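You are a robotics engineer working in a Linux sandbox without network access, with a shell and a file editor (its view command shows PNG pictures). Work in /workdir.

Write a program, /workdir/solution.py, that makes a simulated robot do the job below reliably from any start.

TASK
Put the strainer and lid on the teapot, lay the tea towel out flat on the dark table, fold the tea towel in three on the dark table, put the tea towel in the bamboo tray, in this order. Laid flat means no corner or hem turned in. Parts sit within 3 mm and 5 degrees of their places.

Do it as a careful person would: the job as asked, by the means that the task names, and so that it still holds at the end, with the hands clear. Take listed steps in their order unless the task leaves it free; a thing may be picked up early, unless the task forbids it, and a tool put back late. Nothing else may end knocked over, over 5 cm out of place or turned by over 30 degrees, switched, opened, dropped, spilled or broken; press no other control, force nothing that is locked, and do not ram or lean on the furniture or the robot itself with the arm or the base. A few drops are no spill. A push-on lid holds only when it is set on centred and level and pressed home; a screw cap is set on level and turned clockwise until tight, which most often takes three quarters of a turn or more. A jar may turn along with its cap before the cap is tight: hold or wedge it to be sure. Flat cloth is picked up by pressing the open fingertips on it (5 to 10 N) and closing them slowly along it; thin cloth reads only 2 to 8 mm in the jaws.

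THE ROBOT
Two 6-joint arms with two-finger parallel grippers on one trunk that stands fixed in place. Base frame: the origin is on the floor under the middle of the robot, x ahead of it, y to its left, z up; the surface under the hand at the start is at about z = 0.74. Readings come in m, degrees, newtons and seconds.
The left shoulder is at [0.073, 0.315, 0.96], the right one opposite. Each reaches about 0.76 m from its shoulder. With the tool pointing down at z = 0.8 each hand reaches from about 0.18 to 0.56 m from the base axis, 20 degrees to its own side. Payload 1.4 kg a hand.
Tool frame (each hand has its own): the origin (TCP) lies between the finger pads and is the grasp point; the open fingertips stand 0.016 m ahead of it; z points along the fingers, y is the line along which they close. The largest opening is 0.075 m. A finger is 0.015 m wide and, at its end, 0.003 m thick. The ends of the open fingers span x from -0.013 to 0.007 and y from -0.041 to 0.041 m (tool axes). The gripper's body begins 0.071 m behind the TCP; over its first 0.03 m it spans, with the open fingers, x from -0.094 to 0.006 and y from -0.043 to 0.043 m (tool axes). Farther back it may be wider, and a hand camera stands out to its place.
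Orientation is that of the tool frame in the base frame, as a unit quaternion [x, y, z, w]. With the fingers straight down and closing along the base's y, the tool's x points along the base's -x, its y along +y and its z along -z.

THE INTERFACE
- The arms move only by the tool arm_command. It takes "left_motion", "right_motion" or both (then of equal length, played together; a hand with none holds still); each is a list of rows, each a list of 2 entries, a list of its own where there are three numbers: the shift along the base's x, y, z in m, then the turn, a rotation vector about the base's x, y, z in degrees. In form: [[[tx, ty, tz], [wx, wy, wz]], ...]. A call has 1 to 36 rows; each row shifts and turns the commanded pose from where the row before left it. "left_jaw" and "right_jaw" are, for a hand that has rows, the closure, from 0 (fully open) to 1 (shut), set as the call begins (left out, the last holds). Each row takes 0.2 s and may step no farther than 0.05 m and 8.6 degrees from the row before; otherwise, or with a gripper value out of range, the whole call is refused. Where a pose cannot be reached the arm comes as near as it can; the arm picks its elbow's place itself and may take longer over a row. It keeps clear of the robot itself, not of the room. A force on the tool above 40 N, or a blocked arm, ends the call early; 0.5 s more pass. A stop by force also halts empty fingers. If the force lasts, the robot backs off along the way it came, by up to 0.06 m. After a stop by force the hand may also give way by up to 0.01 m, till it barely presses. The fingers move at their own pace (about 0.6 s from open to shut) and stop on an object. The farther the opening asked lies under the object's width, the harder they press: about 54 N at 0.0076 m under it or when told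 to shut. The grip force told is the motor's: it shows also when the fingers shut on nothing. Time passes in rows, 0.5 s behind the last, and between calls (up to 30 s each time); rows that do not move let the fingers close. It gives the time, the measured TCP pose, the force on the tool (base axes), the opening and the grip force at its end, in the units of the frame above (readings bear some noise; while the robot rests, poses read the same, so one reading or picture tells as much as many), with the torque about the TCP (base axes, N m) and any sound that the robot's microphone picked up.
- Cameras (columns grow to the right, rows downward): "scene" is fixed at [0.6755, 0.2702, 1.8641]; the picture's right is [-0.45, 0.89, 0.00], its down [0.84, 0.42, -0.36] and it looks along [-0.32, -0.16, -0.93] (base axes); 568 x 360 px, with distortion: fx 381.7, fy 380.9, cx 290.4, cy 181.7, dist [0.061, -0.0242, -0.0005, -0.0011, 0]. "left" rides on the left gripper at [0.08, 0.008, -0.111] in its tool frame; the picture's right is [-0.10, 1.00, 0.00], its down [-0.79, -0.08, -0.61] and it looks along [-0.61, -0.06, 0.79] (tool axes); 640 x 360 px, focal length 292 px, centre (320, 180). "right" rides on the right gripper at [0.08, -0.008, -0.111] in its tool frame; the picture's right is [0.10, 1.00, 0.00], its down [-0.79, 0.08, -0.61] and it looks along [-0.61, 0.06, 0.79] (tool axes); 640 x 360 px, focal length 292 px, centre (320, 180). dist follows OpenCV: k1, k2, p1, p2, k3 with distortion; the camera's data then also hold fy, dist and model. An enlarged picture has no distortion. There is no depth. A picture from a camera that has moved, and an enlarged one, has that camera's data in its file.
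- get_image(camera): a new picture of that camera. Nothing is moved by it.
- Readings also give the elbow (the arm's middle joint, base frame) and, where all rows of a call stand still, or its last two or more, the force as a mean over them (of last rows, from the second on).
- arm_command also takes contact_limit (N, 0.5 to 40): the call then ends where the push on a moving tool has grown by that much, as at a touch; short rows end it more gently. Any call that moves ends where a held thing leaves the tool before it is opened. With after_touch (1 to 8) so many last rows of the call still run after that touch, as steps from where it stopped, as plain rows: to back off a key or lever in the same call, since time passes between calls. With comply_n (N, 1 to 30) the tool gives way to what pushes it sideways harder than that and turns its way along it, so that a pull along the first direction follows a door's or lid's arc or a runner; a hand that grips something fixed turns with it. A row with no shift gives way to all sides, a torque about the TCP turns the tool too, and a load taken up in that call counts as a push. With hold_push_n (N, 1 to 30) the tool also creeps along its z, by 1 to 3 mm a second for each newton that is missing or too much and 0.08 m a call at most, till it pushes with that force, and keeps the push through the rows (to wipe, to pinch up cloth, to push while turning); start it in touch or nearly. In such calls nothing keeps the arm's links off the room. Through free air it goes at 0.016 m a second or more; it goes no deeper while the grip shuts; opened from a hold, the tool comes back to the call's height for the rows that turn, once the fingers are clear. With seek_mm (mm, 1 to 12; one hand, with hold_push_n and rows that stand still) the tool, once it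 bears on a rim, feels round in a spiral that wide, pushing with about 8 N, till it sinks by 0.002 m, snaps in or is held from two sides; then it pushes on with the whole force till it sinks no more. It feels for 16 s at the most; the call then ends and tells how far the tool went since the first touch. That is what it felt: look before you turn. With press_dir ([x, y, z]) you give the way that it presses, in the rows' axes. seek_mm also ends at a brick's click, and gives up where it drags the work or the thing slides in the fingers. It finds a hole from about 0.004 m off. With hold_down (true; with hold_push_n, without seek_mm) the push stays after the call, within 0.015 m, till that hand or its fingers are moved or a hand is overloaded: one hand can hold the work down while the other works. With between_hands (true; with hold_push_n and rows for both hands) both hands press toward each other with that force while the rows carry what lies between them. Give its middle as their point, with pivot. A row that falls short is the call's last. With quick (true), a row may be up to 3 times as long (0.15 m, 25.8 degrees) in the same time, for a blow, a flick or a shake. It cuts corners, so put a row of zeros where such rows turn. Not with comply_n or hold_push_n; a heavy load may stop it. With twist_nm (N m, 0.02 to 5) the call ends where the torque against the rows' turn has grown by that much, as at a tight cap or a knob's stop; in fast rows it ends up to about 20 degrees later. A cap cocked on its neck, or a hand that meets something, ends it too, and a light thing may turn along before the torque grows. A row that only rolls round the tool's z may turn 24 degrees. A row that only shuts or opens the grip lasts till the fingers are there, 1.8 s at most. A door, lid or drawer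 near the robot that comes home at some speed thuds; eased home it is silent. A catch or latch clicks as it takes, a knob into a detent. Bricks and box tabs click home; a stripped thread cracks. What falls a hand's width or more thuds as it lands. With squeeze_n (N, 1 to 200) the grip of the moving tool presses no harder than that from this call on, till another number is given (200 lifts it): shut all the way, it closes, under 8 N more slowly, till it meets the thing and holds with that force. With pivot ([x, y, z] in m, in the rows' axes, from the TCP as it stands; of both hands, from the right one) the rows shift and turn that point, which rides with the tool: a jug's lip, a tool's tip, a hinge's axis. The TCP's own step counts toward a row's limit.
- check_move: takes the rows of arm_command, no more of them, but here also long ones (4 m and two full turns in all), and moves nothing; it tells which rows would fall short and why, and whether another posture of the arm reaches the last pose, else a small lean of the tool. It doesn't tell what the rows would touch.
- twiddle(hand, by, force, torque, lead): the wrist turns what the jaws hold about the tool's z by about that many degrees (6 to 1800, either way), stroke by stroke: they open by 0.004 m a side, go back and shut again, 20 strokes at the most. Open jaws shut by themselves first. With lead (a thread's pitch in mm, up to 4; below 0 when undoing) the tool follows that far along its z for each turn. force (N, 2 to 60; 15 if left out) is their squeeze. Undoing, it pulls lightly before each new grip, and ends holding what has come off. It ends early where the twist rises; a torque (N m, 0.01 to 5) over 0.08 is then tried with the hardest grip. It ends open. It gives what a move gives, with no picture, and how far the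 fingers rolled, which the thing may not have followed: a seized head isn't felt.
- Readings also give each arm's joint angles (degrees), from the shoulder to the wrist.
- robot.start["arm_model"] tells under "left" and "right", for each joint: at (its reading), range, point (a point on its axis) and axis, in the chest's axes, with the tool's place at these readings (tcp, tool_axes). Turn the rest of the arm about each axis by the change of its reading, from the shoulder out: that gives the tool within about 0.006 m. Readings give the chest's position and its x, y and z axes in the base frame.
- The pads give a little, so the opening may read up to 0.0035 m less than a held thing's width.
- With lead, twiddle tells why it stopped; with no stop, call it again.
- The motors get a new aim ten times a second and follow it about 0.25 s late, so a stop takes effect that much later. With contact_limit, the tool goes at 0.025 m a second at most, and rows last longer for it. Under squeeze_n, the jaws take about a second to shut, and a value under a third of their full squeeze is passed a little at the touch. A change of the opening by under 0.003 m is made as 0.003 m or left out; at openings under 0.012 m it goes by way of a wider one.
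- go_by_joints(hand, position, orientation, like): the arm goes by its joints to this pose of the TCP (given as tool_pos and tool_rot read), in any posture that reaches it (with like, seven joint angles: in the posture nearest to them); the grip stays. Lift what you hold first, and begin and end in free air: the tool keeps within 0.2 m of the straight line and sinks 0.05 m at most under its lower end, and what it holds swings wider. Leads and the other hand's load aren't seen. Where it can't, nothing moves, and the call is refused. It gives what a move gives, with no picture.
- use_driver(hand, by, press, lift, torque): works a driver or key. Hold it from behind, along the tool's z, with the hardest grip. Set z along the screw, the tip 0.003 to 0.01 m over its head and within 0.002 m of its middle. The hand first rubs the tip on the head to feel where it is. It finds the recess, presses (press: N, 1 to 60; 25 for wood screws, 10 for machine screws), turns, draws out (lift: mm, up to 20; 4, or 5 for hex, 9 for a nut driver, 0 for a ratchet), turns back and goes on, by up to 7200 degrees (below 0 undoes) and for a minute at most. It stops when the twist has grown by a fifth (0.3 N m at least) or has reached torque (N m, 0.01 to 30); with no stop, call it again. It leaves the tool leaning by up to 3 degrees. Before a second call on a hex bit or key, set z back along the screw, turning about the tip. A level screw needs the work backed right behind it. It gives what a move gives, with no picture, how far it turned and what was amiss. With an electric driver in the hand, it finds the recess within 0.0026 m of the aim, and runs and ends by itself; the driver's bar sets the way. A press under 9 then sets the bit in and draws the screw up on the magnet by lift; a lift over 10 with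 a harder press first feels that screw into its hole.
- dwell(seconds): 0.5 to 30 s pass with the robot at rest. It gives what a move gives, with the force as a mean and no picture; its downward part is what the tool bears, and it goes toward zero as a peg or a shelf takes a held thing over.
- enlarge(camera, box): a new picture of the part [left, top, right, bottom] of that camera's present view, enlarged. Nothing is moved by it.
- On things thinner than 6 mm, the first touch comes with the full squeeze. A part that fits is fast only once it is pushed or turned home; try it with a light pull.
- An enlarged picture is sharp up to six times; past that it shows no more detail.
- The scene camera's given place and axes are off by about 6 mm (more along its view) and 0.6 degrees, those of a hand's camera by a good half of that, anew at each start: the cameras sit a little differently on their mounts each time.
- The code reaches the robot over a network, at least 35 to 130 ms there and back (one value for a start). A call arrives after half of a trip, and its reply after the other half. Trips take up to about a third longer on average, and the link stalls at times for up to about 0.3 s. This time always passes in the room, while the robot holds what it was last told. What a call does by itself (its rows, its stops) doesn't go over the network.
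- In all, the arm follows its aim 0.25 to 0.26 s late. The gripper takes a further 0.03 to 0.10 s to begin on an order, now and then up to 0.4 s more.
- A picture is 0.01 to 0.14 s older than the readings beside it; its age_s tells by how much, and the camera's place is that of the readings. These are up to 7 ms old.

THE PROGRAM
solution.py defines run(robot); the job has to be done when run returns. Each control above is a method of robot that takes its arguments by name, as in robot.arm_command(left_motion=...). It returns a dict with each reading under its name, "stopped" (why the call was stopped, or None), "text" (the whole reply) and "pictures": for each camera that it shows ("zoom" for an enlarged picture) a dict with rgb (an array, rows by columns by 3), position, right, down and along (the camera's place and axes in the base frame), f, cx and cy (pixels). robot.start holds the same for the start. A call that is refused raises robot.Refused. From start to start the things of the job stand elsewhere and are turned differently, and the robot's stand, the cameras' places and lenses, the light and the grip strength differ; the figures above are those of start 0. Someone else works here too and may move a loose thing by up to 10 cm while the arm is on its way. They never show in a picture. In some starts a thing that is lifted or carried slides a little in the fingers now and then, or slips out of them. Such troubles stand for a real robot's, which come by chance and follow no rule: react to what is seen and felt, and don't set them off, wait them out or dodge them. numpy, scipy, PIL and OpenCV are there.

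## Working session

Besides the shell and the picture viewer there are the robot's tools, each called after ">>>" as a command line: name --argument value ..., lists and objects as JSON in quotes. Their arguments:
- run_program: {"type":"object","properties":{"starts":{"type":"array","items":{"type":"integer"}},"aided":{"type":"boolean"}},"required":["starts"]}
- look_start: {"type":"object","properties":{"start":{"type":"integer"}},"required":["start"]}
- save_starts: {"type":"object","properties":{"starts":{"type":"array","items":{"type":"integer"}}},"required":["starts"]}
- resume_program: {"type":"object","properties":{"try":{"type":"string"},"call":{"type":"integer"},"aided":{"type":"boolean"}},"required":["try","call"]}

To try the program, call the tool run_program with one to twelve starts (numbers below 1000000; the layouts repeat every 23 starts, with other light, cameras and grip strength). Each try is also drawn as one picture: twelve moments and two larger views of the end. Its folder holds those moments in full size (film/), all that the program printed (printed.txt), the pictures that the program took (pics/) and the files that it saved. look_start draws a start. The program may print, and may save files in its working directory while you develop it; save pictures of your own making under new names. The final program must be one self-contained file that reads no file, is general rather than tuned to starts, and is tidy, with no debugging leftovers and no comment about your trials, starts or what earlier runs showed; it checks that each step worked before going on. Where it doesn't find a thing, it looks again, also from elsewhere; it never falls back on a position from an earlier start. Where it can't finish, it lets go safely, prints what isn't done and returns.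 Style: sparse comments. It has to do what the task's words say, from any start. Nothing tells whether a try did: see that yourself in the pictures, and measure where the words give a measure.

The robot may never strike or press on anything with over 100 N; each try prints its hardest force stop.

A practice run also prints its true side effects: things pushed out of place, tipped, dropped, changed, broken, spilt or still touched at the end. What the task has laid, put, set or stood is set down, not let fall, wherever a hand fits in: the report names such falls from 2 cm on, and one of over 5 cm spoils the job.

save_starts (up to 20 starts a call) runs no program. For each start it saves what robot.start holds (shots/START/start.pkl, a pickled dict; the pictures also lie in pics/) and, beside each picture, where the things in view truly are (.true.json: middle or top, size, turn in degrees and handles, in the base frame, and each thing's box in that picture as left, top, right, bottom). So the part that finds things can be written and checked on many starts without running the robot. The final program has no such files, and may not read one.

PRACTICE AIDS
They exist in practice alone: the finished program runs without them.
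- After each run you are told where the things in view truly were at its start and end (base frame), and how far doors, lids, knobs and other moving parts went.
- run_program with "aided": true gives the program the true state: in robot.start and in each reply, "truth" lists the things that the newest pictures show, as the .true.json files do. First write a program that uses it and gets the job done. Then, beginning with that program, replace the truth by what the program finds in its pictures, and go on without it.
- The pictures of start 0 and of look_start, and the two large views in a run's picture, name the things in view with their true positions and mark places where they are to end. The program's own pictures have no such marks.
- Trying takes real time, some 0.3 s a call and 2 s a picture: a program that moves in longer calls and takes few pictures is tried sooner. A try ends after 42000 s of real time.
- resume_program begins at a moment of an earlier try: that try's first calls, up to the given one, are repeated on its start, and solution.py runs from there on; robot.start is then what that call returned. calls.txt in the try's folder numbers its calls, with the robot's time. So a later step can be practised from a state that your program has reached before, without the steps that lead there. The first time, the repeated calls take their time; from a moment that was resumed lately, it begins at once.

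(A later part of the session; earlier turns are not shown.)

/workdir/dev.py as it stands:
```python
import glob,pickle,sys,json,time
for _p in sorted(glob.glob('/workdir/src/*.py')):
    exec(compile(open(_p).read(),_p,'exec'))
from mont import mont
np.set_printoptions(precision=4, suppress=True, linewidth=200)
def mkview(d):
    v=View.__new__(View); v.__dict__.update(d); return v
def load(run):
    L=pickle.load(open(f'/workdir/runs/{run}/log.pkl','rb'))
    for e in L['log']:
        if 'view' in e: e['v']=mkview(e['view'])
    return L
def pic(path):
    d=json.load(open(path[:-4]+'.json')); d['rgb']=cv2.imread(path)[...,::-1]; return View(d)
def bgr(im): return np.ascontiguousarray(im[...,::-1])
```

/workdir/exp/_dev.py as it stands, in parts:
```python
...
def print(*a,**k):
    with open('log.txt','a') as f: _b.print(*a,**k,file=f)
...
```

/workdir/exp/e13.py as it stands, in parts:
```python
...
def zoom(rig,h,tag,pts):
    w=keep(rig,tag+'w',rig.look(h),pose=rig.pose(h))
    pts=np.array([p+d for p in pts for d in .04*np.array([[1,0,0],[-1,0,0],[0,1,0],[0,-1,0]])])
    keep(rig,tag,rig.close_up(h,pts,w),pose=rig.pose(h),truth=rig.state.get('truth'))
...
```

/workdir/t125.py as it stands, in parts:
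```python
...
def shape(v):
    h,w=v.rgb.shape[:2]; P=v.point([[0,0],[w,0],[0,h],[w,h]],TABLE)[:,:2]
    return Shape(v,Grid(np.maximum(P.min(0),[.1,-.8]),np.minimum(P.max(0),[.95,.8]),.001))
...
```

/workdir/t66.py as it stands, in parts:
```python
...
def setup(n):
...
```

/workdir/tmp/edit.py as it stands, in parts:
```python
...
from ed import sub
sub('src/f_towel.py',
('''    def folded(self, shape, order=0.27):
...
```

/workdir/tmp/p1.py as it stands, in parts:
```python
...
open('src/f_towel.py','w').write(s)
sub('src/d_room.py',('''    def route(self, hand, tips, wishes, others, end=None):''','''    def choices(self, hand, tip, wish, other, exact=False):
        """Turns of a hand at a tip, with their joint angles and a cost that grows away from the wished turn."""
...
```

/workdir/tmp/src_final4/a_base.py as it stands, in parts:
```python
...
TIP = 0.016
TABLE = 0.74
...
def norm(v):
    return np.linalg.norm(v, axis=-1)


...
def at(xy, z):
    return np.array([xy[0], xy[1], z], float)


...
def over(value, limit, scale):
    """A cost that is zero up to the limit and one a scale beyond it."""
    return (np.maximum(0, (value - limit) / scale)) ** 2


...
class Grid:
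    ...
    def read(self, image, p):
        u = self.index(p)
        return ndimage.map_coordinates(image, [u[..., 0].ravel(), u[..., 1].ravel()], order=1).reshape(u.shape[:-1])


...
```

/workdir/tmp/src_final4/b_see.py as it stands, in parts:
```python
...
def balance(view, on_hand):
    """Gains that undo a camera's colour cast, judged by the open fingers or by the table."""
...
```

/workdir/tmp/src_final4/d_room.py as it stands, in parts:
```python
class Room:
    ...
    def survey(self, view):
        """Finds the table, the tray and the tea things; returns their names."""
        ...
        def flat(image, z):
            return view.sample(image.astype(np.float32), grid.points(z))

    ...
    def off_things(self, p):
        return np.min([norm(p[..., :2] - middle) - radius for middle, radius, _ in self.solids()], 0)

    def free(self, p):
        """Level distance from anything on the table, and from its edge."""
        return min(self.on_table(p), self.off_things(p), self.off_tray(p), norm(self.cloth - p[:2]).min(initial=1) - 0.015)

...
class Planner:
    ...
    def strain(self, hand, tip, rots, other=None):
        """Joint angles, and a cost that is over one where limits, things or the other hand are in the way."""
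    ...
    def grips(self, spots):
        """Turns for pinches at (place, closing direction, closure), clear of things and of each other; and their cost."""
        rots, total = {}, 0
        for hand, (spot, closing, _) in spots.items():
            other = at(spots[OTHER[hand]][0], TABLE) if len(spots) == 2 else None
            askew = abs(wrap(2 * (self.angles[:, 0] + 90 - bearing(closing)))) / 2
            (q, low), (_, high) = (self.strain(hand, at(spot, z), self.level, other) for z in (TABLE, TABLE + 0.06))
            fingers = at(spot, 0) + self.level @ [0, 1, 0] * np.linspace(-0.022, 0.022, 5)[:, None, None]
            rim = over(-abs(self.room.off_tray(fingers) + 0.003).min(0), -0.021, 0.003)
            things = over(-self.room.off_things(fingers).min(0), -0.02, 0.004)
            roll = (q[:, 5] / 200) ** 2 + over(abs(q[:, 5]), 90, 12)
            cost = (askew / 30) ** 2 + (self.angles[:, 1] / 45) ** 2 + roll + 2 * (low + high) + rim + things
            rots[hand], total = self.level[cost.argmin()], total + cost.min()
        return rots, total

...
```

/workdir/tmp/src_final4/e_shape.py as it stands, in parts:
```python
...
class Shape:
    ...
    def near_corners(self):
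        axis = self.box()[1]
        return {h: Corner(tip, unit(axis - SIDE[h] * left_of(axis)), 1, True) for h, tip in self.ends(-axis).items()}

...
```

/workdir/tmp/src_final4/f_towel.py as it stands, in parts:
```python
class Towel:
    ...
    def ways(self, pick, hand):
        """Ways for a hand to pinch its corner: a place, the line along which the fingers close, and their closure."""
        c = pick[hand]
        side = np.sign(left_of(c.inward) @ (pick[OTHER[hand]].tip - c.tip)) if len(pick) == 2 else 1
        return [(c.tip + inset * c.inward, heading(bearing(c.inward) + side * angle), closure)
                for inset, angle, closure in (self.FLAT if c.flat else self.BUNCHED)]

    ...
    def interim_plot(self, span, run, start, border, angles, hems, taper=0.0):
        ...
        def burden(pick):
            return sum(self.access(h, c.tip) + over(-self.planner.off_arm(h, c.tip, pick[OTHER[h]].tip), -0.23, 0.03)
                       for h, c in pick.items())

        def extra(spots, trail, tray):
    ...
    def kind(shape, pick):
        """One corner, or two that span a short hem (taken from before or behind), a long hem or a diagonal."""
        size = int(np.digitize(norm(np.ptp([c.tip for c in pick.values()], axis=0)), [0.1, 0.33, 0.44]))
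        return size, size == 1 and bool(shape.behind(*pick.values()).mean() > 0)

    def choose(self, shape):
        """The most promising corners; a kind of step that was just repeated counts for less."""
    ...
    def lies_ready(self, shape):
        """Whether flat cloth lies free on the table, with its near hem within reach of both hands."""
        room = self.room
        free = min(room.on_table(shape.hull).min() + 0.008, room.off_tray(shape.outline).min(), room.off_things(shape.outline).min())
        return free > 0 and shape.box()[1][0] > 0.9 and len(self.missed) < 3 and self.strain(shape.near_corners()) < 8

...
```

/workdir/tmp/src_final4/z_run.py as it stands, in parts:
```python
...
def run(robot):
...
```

```bash
cd /workdir && python3 - <<'EOF'
p='src/d_room.py'; s=open(p).read()
old='''    def free(self, p):
'''
new='''    def off_spout(self, p):
        """Level distance from the teapot's spout or handle, either of which can catch in the fingers."""
        return min(norm(p - self.pot - s * self.pot_axis * 0.072) for s in (1, -1))

    def free(self, p):
'''
assert s.count(old)==1; open(p,'w').write(s.replace(old,new))
p='src/f_towel.py'; s=open(p).read()
old='''                         for h, c in pick.items())
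            return np.log(worth'''
new='''                         + over(-self.room.off_spout(c.tip), -0.1, 0.012) for h, c in pick.items())
            return np.log(worth'''
assert s.count(old)==1; open(p,'w').write(s.replace(old,new))
EOF
cat > t146.py <<'EOF'
# which picks does the spout guard change?
import sys,os
os.environ['OMP_NUM_THREADS']='1'
import t66,t125
from t125 import *
from multiprocessing import Pool
T0=time.time()
def job(run):
    rig,room,P,T,W=t66.setup(int(run[-3:])%23)
    first=pic(run+'/pics/000_scene.png'); gain=balance(first,False); out=[]; N=near=0
    room.loose=set(); room.pot_top=room.POT_TOP+.03
    ns=sorted(int(os.path.basename(f).split('_')[0]) for f in glob.glob(run+'/pics/*_scene.png'))
    ns=[n for n in ns if n>60 and os.path.exists(f'{run}/pics/{n+1:03}_zoom.png')]
    ns={'483':[n for n in ns if n<=686],'450':[799,816]}.get(run[-3:],ns[:28])
    real=room.off_spout
    for n in ns:
        if time.time()-T0>170: break
        if not N:
            w=pic(f'{run}/pics/{n:03}_scene.png'); w.rgb=np.clip(w.rgb*gain+.5,0,255).astype(np.uint8); room.survey(w)
        N+=1
        v=pic(f'{run}/pics/{n+1:03}_zoom.png'); v.rgb=np.clip(v.rgb*gain+.5,0,255).astype(np.uint8)
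        try: s=shape(v); close=min(real(p) for p in s.outline[::10])<.1
        except Exception: continue
        if not close or s.area<.005: continue
        near+=1; R=[]
        for f in (lambda p:1.,real):
            room.off_spout=f; T.luck=np.random.default_rng(1); p=T.choose(s); R.append((len(p),round(1000*min(real(c.tip) for c in p.values())),T.kind(s,p),round(T.strain(p),1)))
        if R[0]!=R[1]: out.append(f"  {n} area {s.area:.3f} flat {s.flat()} {R[0]} -> {R[1]}")
    return f"{run[-3:]} looks {N} near {near} changed {len(out)}"+''.join('\n'+o for o in out)
if __name__=='__main__':
    J=['runs/101_start483','runs/088_start450']+[r for r in sorted(glob.glob('runs/101_start*'))+sorted(glob.glob('runs/097_start*')) if r[-3:] not in ('483','465')]
    for o in Pool(2).imap(job,J): print(o,flush=True)
EOF
timeout 215 python3 t146.py 2>&1 | tail -70
```

```text
483 looks 31 near 6 changed 3
  490 area 0.102 flat False (2, 62, (3, False), np.float64(0.2)) -> (2, 232, (3, False), np.float64(0.1))
  587 area 0.050 flat False (2, 75, (3, False), np.float64(0.3)) -> (1, 534, (0, False), np.float64(0.1))
  686 area 0.065 flat False (2, 52, (3, False), np.float64(0.2)) -> (2, 448, (1, True), np.float64(2.0))
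450 looks 2 near 1 changed 1
  816 area 0.062 flat False (2, 80, (1, False), np.float64(0.7)) -> (2, 98, (1, False), np.float64(0.4))
473 looks 28 near 9 changed 1
  143 area 0.073 flat False (2, 78, (1, False), np.float64(0.7)) -> (2, 332, (2, False), np.float64(0.2))
474 looks 28 near 11 changed 3
  155 area 0.059 flat False (2, 71, (1, False), np.float64(2.1)) -> (2, 94, (1, False), np.float64(0.4))
  224 area 0.074 flat False (2, 82, (1, True), np.float64(0.3)) -> (2, 311, (1, False), np.float64(0.7))
  399 area 0.069 flat False (2, 74, (1, False), np.float64(2.7)) -> (2, 94, (1, False), np.float64(0.5))
475 looks 27 near 14 changed 1
  127 area 0.119 flat True (2, 82, (1, False), np.float64(4.0)) -> (2, 358, (3, False), np.float64(3.1))
476 looks 10 near 1 changed 0
477 looks 28 near 4 changed 0
478 looks 14 near 0 changed 0
479 looks 25 near 0 changed 0
480 looks 28 near 14 changed 2
  297 area 0.064 flat False (2, 60, (1, True), np.float64(4.8)) -> (2, 146, (1, False), np.float64(0.2))
  545 area 0.062 flat False (2, 56, (1, True), np.float64(2.3)) -> (1, 399, (0, False), np.float64(0.1))
481 looks 9 near 4 changed 0
482 looks 11 near 2 changed 0
461 looks 10 near 1 changed 1
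  186 area 0.072 flat False (2, 85, (1, True), np.float64(0.2)) -> (2, 309, (1, False), np.float64(0.3))
462 looks 28 near 1 changed 0
463 looks 24 near 5 changed 1
  447 area 0.042 flat False (1, 62, (0, False), np.float64(0.2)) -> (1, 365, (0, False), np.float64(0.0))
464 looks 11 near 5 changed 1
  209 area 0.098 flat False (2, 68, (1, True), np.float64(0.2)) -> (2, 336, (3, False), np.float64(1.0))
466 looks 13 near 4 changed 1
  293 area 0.097 flat False (2, 56, (1, True), np.float64(1.8)) -> (2, 269, (2, False), np.float64(0.1))
467 looks 10 near 1 changed 0
468 looks 9 near 4 changed 1
  170 area 0.119 flat False (2, 53, (1, True), np.float64(3.9)) -> (1, 337, (0, False), np.float64(0.1))
469 looks 9 near 0 changed 0
470 looks 28 near 16 changed 1
  457 area 0.043 flat False (2, 76, (2, False), np.float64(0.2)) -> (1, 101, (0, False), np.float64(0.0))
471 looks 28 near 4 changed 1
  199 area 0.068 flat False (2, 67, (1, True), np.float64(0.3)) -> (2, 120, (1, False), np.float64(0.1))
472 looks 28 near 2 changed 1
  359 area 0.062 flat False (2, 90, (3, False), np.float64(0.4)) -> (2, 93, (2, False), np.float64(0.0))
```

```bash
cd /workdir && sed -n '/^class Planner/,/def grips/p' src/d_room.py; grep -n "POT_TOP =\|^TIP\|^TABLE" src/*.py; cat > t147.py <<'EOF'
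# spout in the tool frame for the pinches that were really made (hand picture at the hover)
import sys,os
os.environ['OMP_NUM_THREADS']='1'
import t66,t125
from t125 import *
from multiprocessing import Pool
CAM={'left':(np.array([.08,.008,-.111]),np.array([[-.10,1,0],[-.79,-.08,-.61],[-.61,-.06,.79]])),'right':(np.array([.08,-.008,-.111]),np.array([[.10,1,0],[-.79,.08,-.61],[-.61,.06,.79]]))}
def job(run):
    rig,room,P,T,W=t66.setup(int(run[-3:])%23)
    first=pic(run+'/pics/000_scene.png'); gain=balance(first,False); out=[]
    room.loose=set(); room.pot_top=room.POT_TOP+.03
    num=lambda f:int(os.path.basename(f).split('_')[0])
    ns=[n for n in sorted(num(f) for f in glob.glob(run+'/pics/*_scene.png')) if n>60 and os.path.exists(f'{run}/pics/{n+1:03}_zoom.png')]
    if not ns: return out
    def survey(n):
        w=pic(f'{run}/pics/{n:03}_scene.png'); w.rgb=np.clip(w.rgb*gain+.5,0,255).astype(np.uint8); room.survey(w)
    survey(ns[min(1,len(ns)-1)])
    for f in sorted(glob.glob(run+'/pics/*_left.json')+glob.glob(run+'/pics/*_right.json'),key=num):
        n=num(f); h=f.split('_')[-1][:-5]
        if n<ns[1]: continue
        if run[-3:]=='483' and n>1070 or run[-3:]=='450' and n>822: break
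        if run[-3:]=='483' and 703<n<710: survey(703)
        j=json.load(open(f)); C=np.array([j['right'],j['down'],j['along']]); R=C.T@np.linalg.inv(CAM[h][1].T); tcp=np.array(j['position'])-R@CAM[h][0]
        tip=at(tcp+TIP*R[:,2],TABLE)
        E=[(at(room.pot+s*room.pot_axis*.09,room.POT_TOP-.005)-tip)@R for s in (1,-1)]; e=min(E,key=norm)
        if norm(e)<.115: out.append((norm(e),f"{run[-3:]} {n:4} {h:5} tool xyz {(1000*e).round()} lean {np.degrees(np.arccos(-R[2,2])):.0f}"))
    return out
if __name__=='__main__':
    J=[r for k in ('101','097','088','087') for r in sorted(glob.glob(f'runs/{k}_start*')) if os.path.exists(r+'/pics/000_scene.png') and r[-3:] not in ('465','451')]
    R=sorted(sum(Pool(2).map(job,J),[])); print(len(J),len(R))
    for d,l in R:
        e=np.array(l.split('[')[1].split(']')[0].split(),float)
        if abs(e[1])<45 and e[0]<10: print(l)
EOF
timeout 120 python3 t147.py 2>&1 | tail -70
```

```text
class Planner:
    """Chooses how a hand is turned along a path of its fingertips."""

    BODY = np.array([[x, y, -0.082, 0.012] for x in (-0.085, -0.044, -0.003) for y in (-0.04, 0.04)]
                    + [[-0.02, y, -0.035, 0.012] for y in (-0.025, 0.025)]
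                    + [[0.085, 0, -0.115, 0.025], [0.035, 0, -0.13, 0.015]]
                    + [[-0.044, 0, z, 0.04] for z in (-0.125, -0.175)])
    TRANSIT = 0.93

    def __init__(self, rig, room):
        self.rig, self.room = rig, room
        self.angles = np.array([(yaw, lean) for yaw in range(-180, 180, 5) for lean in (-36, -24, -12, 0, 10, 20, 30, 38)])
        self.level = np.array([tool(yaw, lean) for yaw, lean in self.angles])
        tilts = [turn(tilt * at(heading(side - 90), 0)) for tilt in range(10, 130, 10)
                 for side in (0, 12, -12, 25, -25, 50, -50, 90, -90, 135, -135, 180) if tilt < 100 or abs(side) < 30]
        spins = [turn([0, 0, s * spin]) for spin in (0, 15, 30, 45, 65, 90, 120, 150) for s in (1, -1)][1:]
        self.changes = np.array([tilt @ spin for tilt in [np.eye(3)] + tilts for spin in spins])

    def strain(self, hand, tip, rots, other=None):
        """Joint angles, and a cost that is over one where limits, things or the other hand are in the way."""
        arm = self.rig.arms[hand]
        pos = tip - TIP * rots[..., 2]
        error = self.rig.drift[hand].predict(tip, tool(bearing(tip[:2] - arm.base), 20))[0]
        q, margin = arm.margin(pos - error[3:] / 1000, turn(-error[:3]) @ rots)
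        body = pos[..., None, :] + self.BODY[:, :3] @ np.swapaxes(rots, -1, -2)
        gap = (self.room.clearance(body) - self.BODY[:, 3]).min(-1)
        cost = over(-margin, -9, 7) + over(-gap, -0.018, 0.012) + over(-gap, -0.009, 0.002)
        if other is not None:
            side = (body - (tip + other) / 2) @ unit((tip - other) * [1, 1, 0]) - self.BODY[:, 3]
            apart = self.off_arm(OTHER[hand], other, body) - self.BODY[:, 3]
            cost = cost + over(-side.min(-1), -0.02, 0.012) + over(-side[..., -1], -0.08, 0.012) + over(-apart.min(-1), -0.11, 0.015)
        return q, cost

    def off_arm(self, hand, tip, p):
        """Level distance of points from an arm that reaches to a tip."""
        base = self.rig.arms[hand].base
        line, p = tip[..., :2] - base, p[..., :2] - base
        return norm(p - np.clip(dot(p, line) / dot(line, line), 0, 1)[..., None] * line)

    def grips(self, spots):
src/a_base.py:17:TIP = 0.016
src/a_base.py:18:TABLE = 0.74
src/d_room.py:7:    POT_TOP = TABLE + 0.076
/workdir/t147.py:26: RuntimeWarning: invalid value encountered in arccos
  if norm(e)<.115: out.append((norm(e),f"{run[-3:]} {n:4} {h:5} tool xyz {(1000*e).round()} lean {np.degrees(np.arccos(-R[2,2])):.0f}"))
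/workdir/t147.py:26: RuntimeWarning: invalid value encountered in arccos
  if norm(e)<.115: out.append((norm(e),f"{run[-3:]} {n:4} {h:5} tool xyz {(1000*e).round()} lean {np.degrees(np.arccos(-R[2,2])):.0f}"))
45 70
483  689 left  tool xyz [-67. -11. -60.] lean 10
437  575 left  tool xyz [-75. -17. -58.] lean 10
471  202 left  tool xyz [-72.  23. -62.] lean 7
450  822 left  tool xyz [-71.  -0. -71.] lean nan
438  470 left  tool xyz [-79.  28. -60.] lean 9
460  604 left  tool xyz [-90.  33. -42.] lean 19
460  589 left  tool xyz [-90.  37. -43.] lean 19
483  590 left  tool xyz [-92.  -4. -55.] lean 11
471  546 left  tool xyz [-84.  35. -61.] lean 7
473  470 left  tool xyz [-86.  -9. -71.] lean nan
438 1137 left  tool xyz [-91. -32. -58.] lean 7
477  753 left  tool xyz [-101.    5.  -52.] lean 11
```

```bash
cd /workdir && cp tmp/src_final4/f_towel.py tmp/src_final4/d_room.py src/ && python3 - <<'EOF'
p='src/d_room.py'; s=open(p).read()
old='''    def free(self, p):
'''
new='''    def off_spout(self, p):
        """Level distance from the middle of the teapot's spout or handle."""
        return np.min([norm(p[..., :2] - self.pot - s * self.pot_axis * 0.072) for s in (1, -1)], 0)

    def free(self, p):
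'''
assert s.count(old)==1; s=s.replace(old,new)
old='''            things = over(-self.room.off_things(fingers).min(0), -0.02, 0.004)
'''
new='''            # A spout under the gripper's body can catch in it.
            heel = at(spot, 0) - self.level @ [1, 0, 0] * np.linspace(0.05, 0.095, 4)[:, None, None]
            things = over(-self.room.off_things(fingers).min(0), -0.02, 0.004) + over(-self.room.off_spout(heel).min(0), -0.035, 0.008)
'''
assert s.count(old)==1; open(p,'w').write(s.replace(old,new))
EOF
cat > t148.py <<'EOF'
# which picks and hand turns does the heel guard change?
import sys,os
os.environ['OMP_NUM_THREADS']='1'
import t66,t125
from t125 import *
from multiprocessing import Pool
T0=time.time()
def job(run):
    rig,room,P,T,W=t66.setup(int(run[-3:])%23)
    first=pic(run+'/pics/000_scene.png'); gain=balance(first,False); out=[]; N=near=0
    room.loose=set(); room.pot_top=room.POT_TOP+.03
    ns=sorted(int(os.path.basename(f).split('_')[0]) for f in glob.glob(run+'/pics/*_scene.png'))
    ns=[n for n in ns if n>60 and os.path.exists(f'{run}/pics/{n+1:03}_zoom.png')]
    ns={'483':[n for n in ns if n<=686]+[1066],'450':[799,816]}.get(run[-3:],ns[:28])
    real=room.off_spout
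    for n in ns:
        if time.time()-T0>130: break
        if not N or n==1066:
            w=pic(f'{run}/pics/{n:03}_scene.png'); w.rgb=np.clip(w.rgb*gain+.5,0,255).astype(np.uint8); room.survey(w)
        N+=1
        v=pic(f'{run}/pics/{n+1:03}_zoom.png'); v.rgb=np.clip(v.rgb*gain+.5,0,255).astype(np.uint8)
        try: s=shape(v); close=real(s.outline).min()<.15
        except Exception: continue
        if not close or s.area<.005: continue
        near+=1; R=[]
        for f in (lambda p:np.ones(p.shape[:-1]),real):
            room.off_spout=f; T.luck=np.random.default_rng(1); ready=bool(s.flat() and T.lies_ready(s)); p=s.near_corners() if ready else T.choose(s)
            spots={h:T.ways(p,h)[0] for h in p}; rots,cost=P.grips(spots)
            e=min(((at(room.pot+k*room.pot_axis*.09,room.POT_TOP-.005)-at(spots[h][0],TABLE))@rots[h] for h in p for k in (1,-1)),key=norm)
            R.append(('FOLD' if ready else str(T.kind(s,p)),[int(x) for x in 1000*e],round(float(cost),1)))
        if R[0][:2]!=R[1][:2] or abs(R[0][2]-R[1][2])>1: out.append(f"  {n} {R[0]} -> {R[1]}")
    return f"{run[-3:]} looks {N} near {near} changed {len(out)}"+''.join('\n'+o for o in out)
if __name__=='__main__':
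    J=['runs/101_start483','runs/088_start450']+[r for r in sorted(glob.glob('runs/101_start*'))+sorted(glob.glob('runs/097_start*')) if r[-3:] not in ('483','465')]
    for o in Pool(2).imap(job,J): print(o,flush=True)
EOF
timeout 170 python3 t148.py 2>&1 | tail -70
```

```text
483 looks 32 near 13 changed 2
  587 ('(3, False)', [-84, -2, -57], 0.3) -> ('(3, False)', [72, 8, -70], 0.4)
  686 ('(3, False)', [-58, -8, -61], 0.2) -> ('(3, False)', [57, 20, -60], 0.4)
450 looks 2 near 1 changed 1
  816 ('(1, False)', [-77, 6, -70], 0.7) -> ('(1, False)', [60, 26, -82], 1.0)
473 looks 28 near 18 changed 1
  467 ('(1, False)', [-88, 4, -70], 0.5) -> ('(1, False)', [74, 2, -85], 1.0)
474 looks 28 near 16 changed 1
  224 ('(1, True)', [-99, -24, -54], 0.3) -> ('(1, True)', [-101, 15, -54], 0.9)
475 looks 27 near 24 changed 0
476 looks 10 near 6 changed 0
477 looks 28 near 11 changed 1
  421 ('(3, False)', [-116, -35, -51], 1.1) -> ('(3, False)', [36, 100, -78], 1.1)
478 looks 14 near 0 changed 0
479 looks 25 near 2 changed 0
480 looks 28 near 21 changed 0
481 looks 9 near 6 changed 0
482 looks 11 near 4 changed 0
461 looks 10 near 3 changed 0
462 looks 28 near 8 changed 0
463 looks 24 near 10 changed 1
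  447 ('(0, False)', [-79, 43, -46], 0.2) -> ('(0, False)', [-75, 48, -47], 0.2)
464 looks 11 near 7 changed 1
  209 ('(1, True)', [-76, -9, -58], 0.2) -> ('(1, True)', [-69, -30, -59], 0.6)
466 looks 13 near 6 changed 0
467 looks 10 near 5 changed 0
468 looks 9 near 4 changed 0
469 looks 9 near 4 changed 0
470 looks 28 near 17 changed 0
471 looks 28 near 17 changed 0
472 looks 28 near 4 changed 0
```

```bash
cd /workdir && cat > t149.py <<'EOF'
from t147 import *
run='runs/101_start483'; rig,room,P,T,W=t66.setup(0)
gain=balance(pic(run+'/pics/000_scene.png'),False); room.loose=set(); room.pot_top=room.POT_TOP+.03
for n,m in ((686,689),(1066,1069)):
    w=pic(f'{run}/pics/{n:03}_scene.png'); w.rgb=np.clip(w.rgb*gain+.5,0,255).astype(np.uint8); room.survey(w)
    h='left'; j=json.load(open(f'{run}/pics/{m}_left.json')); C=np.array([j['right'],j['down'],j['along']]); R=C.T@np.linalg.inv(CAM[h][1].T); tcp=np.array(j['position'])-R@CAM[h][0]
    tip=at(tcp+TIP*R[:,2],TABLE)
    print(n,'pot',room.pot,room.pot_axis,'tip',tip,'x',R[:,0],'z',R[:,2],[(1000*(at(room.pot+s*room.pot_axis*.09,room.POT_TOP-.005)-tip)@R).round() for s in (1,-1)])
    v=pic(f'{run}/pics/{n+1:03}_zoom.png'); v.rgb=np.clip(v.rgb*gain+.5,0,255).astype(np.uint8); s=shape(v); p=T.choose(s)
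    spots={h:T.ways(p,h)[0] for h in p}; rots,cost=P.grips(spots)
    print('  planned',spots['left'][0],rots['left'][:,0],cost,[(1000*(at(room.pot+k*room.pot_axis*.09,room.POT_TOP-.005)-at(spots['left'][0],TABLE))@rots['left']).round() for k in (1,-1)])
EOF
timeout 60 python3 t149.py 2>&1 | tail
```

```text
686 pot [0.4016 0.53  ] [0.4615 0.8871] tip [0.3369 0.3986 0.74  ] x [-0.2036 -0.9589 -0.1812] z [ 0.003   0.1853 -0.9846] [array([-237.,  -59.,  -30.]), array([-67., -10., -60.])]
  planned [0.3428 0.4054] [-0.0853  0.9744  0.2079] 0.37990229714858065 [array([205., 118., -29.]), array([ 57.,  21., -60.])]
1066 pot [0.3429 0.1917] [0.4506 0.8927] tip [0.2508 0.0314 0.74  ] x [-0.6054 -0.7918 -0.0167] z [ 0.0071  0.0155 -1.0017] [array([-272.,   41.,  -66.]), array([-96.,   8., -70.])]
  planned [0.2562 0.0399] [-0.6964  0.6964 -0.1736] 3.7249985009981086 [array([ 61., 254., -83.]), array([  5.,  83., -73.])]
```

```bash
cd /workdir && sed -i 's/np.linspace(0.05, 0.095, 4)\[:, None, None\]/np.linspace(0.05, 0.105, 4)[:, None, None]/' src/d_room.py && timeout 170 python3 t148.py 2>&1 | grep -v "changed 0"; python3 build.py && diff tmp/solution_final4.py solution.py; python3 -c "import solution; print(solution.run)"; grep -n "open(\|pickle\|truth\|imwrite\|\.save" solution.py; cp solution.py tmp/solution_final5.py
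```

```text
483 looks 32 near 13 changed 2
  587 ('(3, False)', [-84, -2, -57], 0.3) -> ('(3, False)', [72, 8, -70], 0.4)
  686 ('(3, False)', [-58, -8, -61], 0.2) -> ('(3, False)', [57, 20, -60], 0.4)
450 looks 2 near 1 changed 1
  816 ('(1, False)', [-77, 6, -70], 0.7) -> ('(1, False)', [60, 26, -82], 1.0)
473 looks 28 near 18 changed 1
  467 ('(1, False)', [-88, 4, -70], 0.5) -> ('(1, False)', [74, 2, -85], 1.0)
474 looks 28 near 16 changed 2
  224 ('(1, True)', [-99, -24, -54], 0.3) -> ('(1, True)', [-101, 15, -54], 0.9)
  554 ('(1, True)', [-130, 7, -49], 0.2) -> ('(1, True)', [-129, 17, -49], 0.3)
477 looks 28 near 11 changed 1
  421 ('(3, False)', [-116, -35, -51], 1.1) -> ('(3, False)', [36, 100, -78], 1.1)
482 looks 11 near 4 changed 1
  225 ('(1, True)', [-131, 1, -48], 0.3) -> ('(1, True)', [-131, 11, -48], 0.4)
463 looks 24 near 10 changed 1
  447 ('(0, False)', [-79, 43, -46], 0.2) -> ('(0, False)', [-75, 48, -47], 0.2)
464 looks 11 near 7 changed 1
  209 ('(1, True)', [-76, -9, -58], 0.2) -> ('(1, True)', [-69, -30, -59], 0.6)
711a712,715
>     def off_spout(self, p):
>         """Level distance from the middle of the teapot's spout or handle."""
>         return np.min([norm(p[..., :2] - self.pot - s * self.pot_axis * 0.072) for s in (1, -1)], 0)
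> 
774c778,780
<             things = over(-self.room.off_things(fingers).min(0), -0.02, 0.004)
---
>             # A spout under the gripper's body can catch in it.
>             heel = at(spot, 0) - self.level @ [1, 0, 0] * np.linspace(0.05, 0.105, 4)[:, None, None]
>             things = over(-self.room.off_things(fingers).min(0), -0.02, 0.004) + over(-self.room.off_spout(heel).min(0), -0.035, 0.008)
<function run at 0x7fd4efcfeb60>
```

```bash
cd /workdir && cat > t150.py <<'EOF'
from t125 import *
from PIL import Image,ImageDraw
num=lambda f:int(os.path.basename(f).split('_')[0])
fs=[f for f in sorted(glob.glob('runs/101_start474/pics/*.png'),key=num) if 722<=num(f)<=742]
fs+=[f for f in sorted(glob.glob('runs/101_start475/pics/*zoom.png'),key=num) if 534<=num(f)<=566]
W,H=560,380
m=Image.new('RGB',(W*3,H*((len(fs)+2)//3)))
for i,f in enumerate(fs):
    im=Image.open(f).convert('RGB'); im.thumbnail((W,H)); ImageDraw.Draw(im).text((2,2),f[14:17]+' '+os.path.basename(f),fill='yellow'); m.paste(im,(i%3*W,i//3*H))
m.save('tmp/m.png'); print(len(fs))
EOF
timeout 40 python3 t150.py
```

```text
15
```

View /workdir/tmp/m.png

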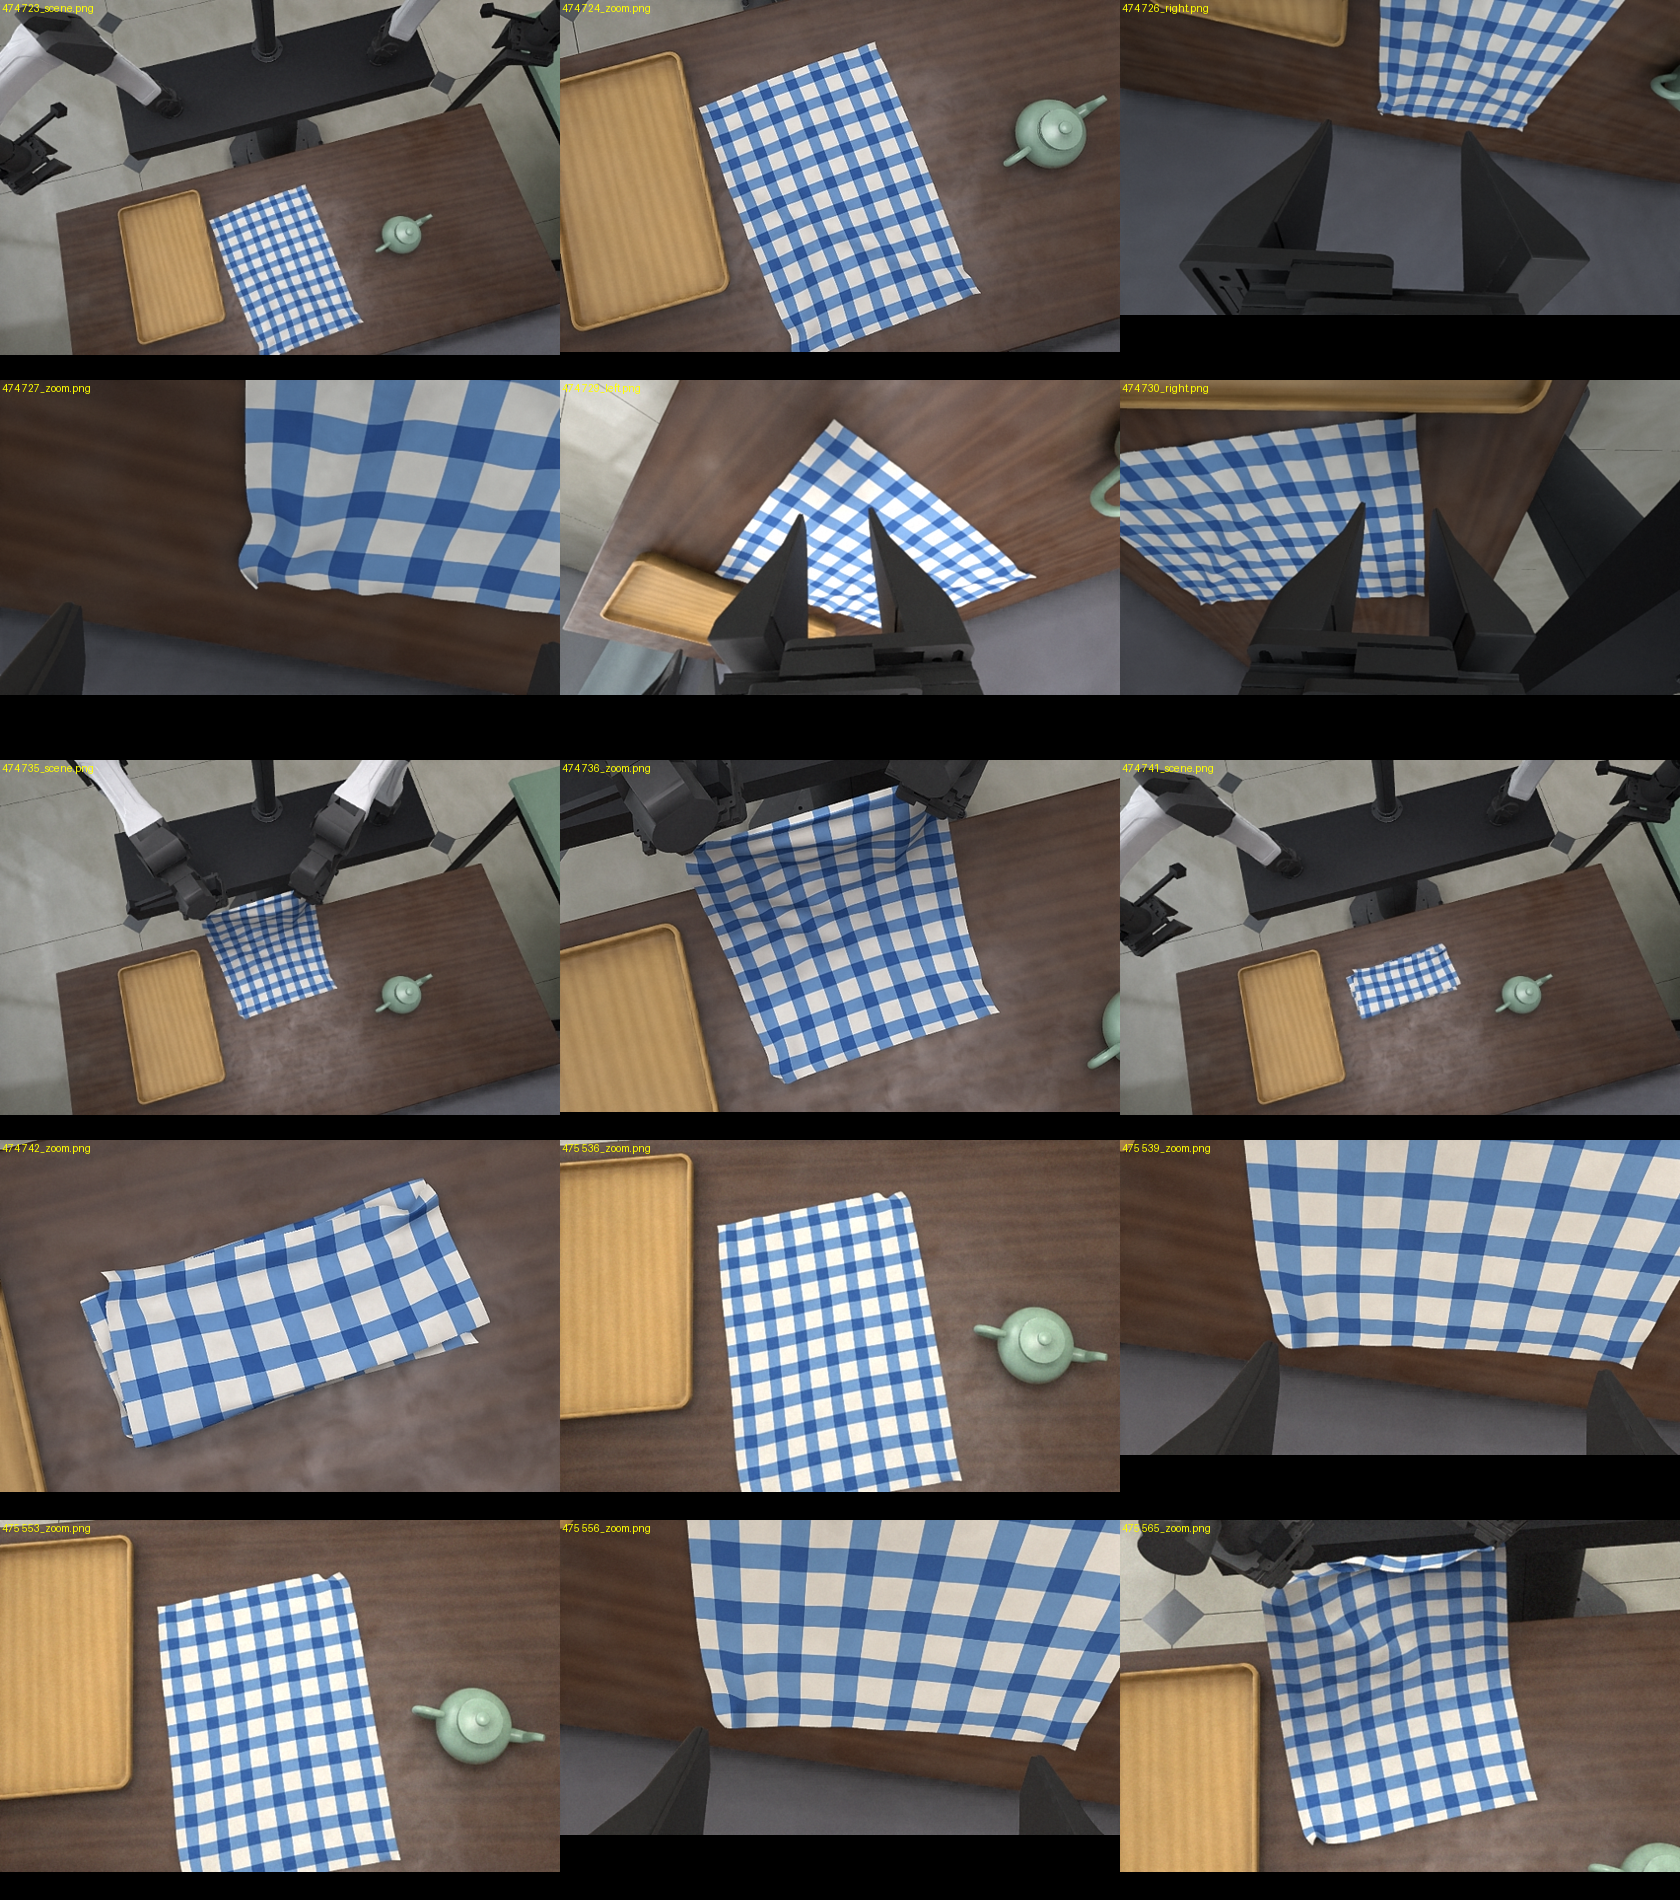

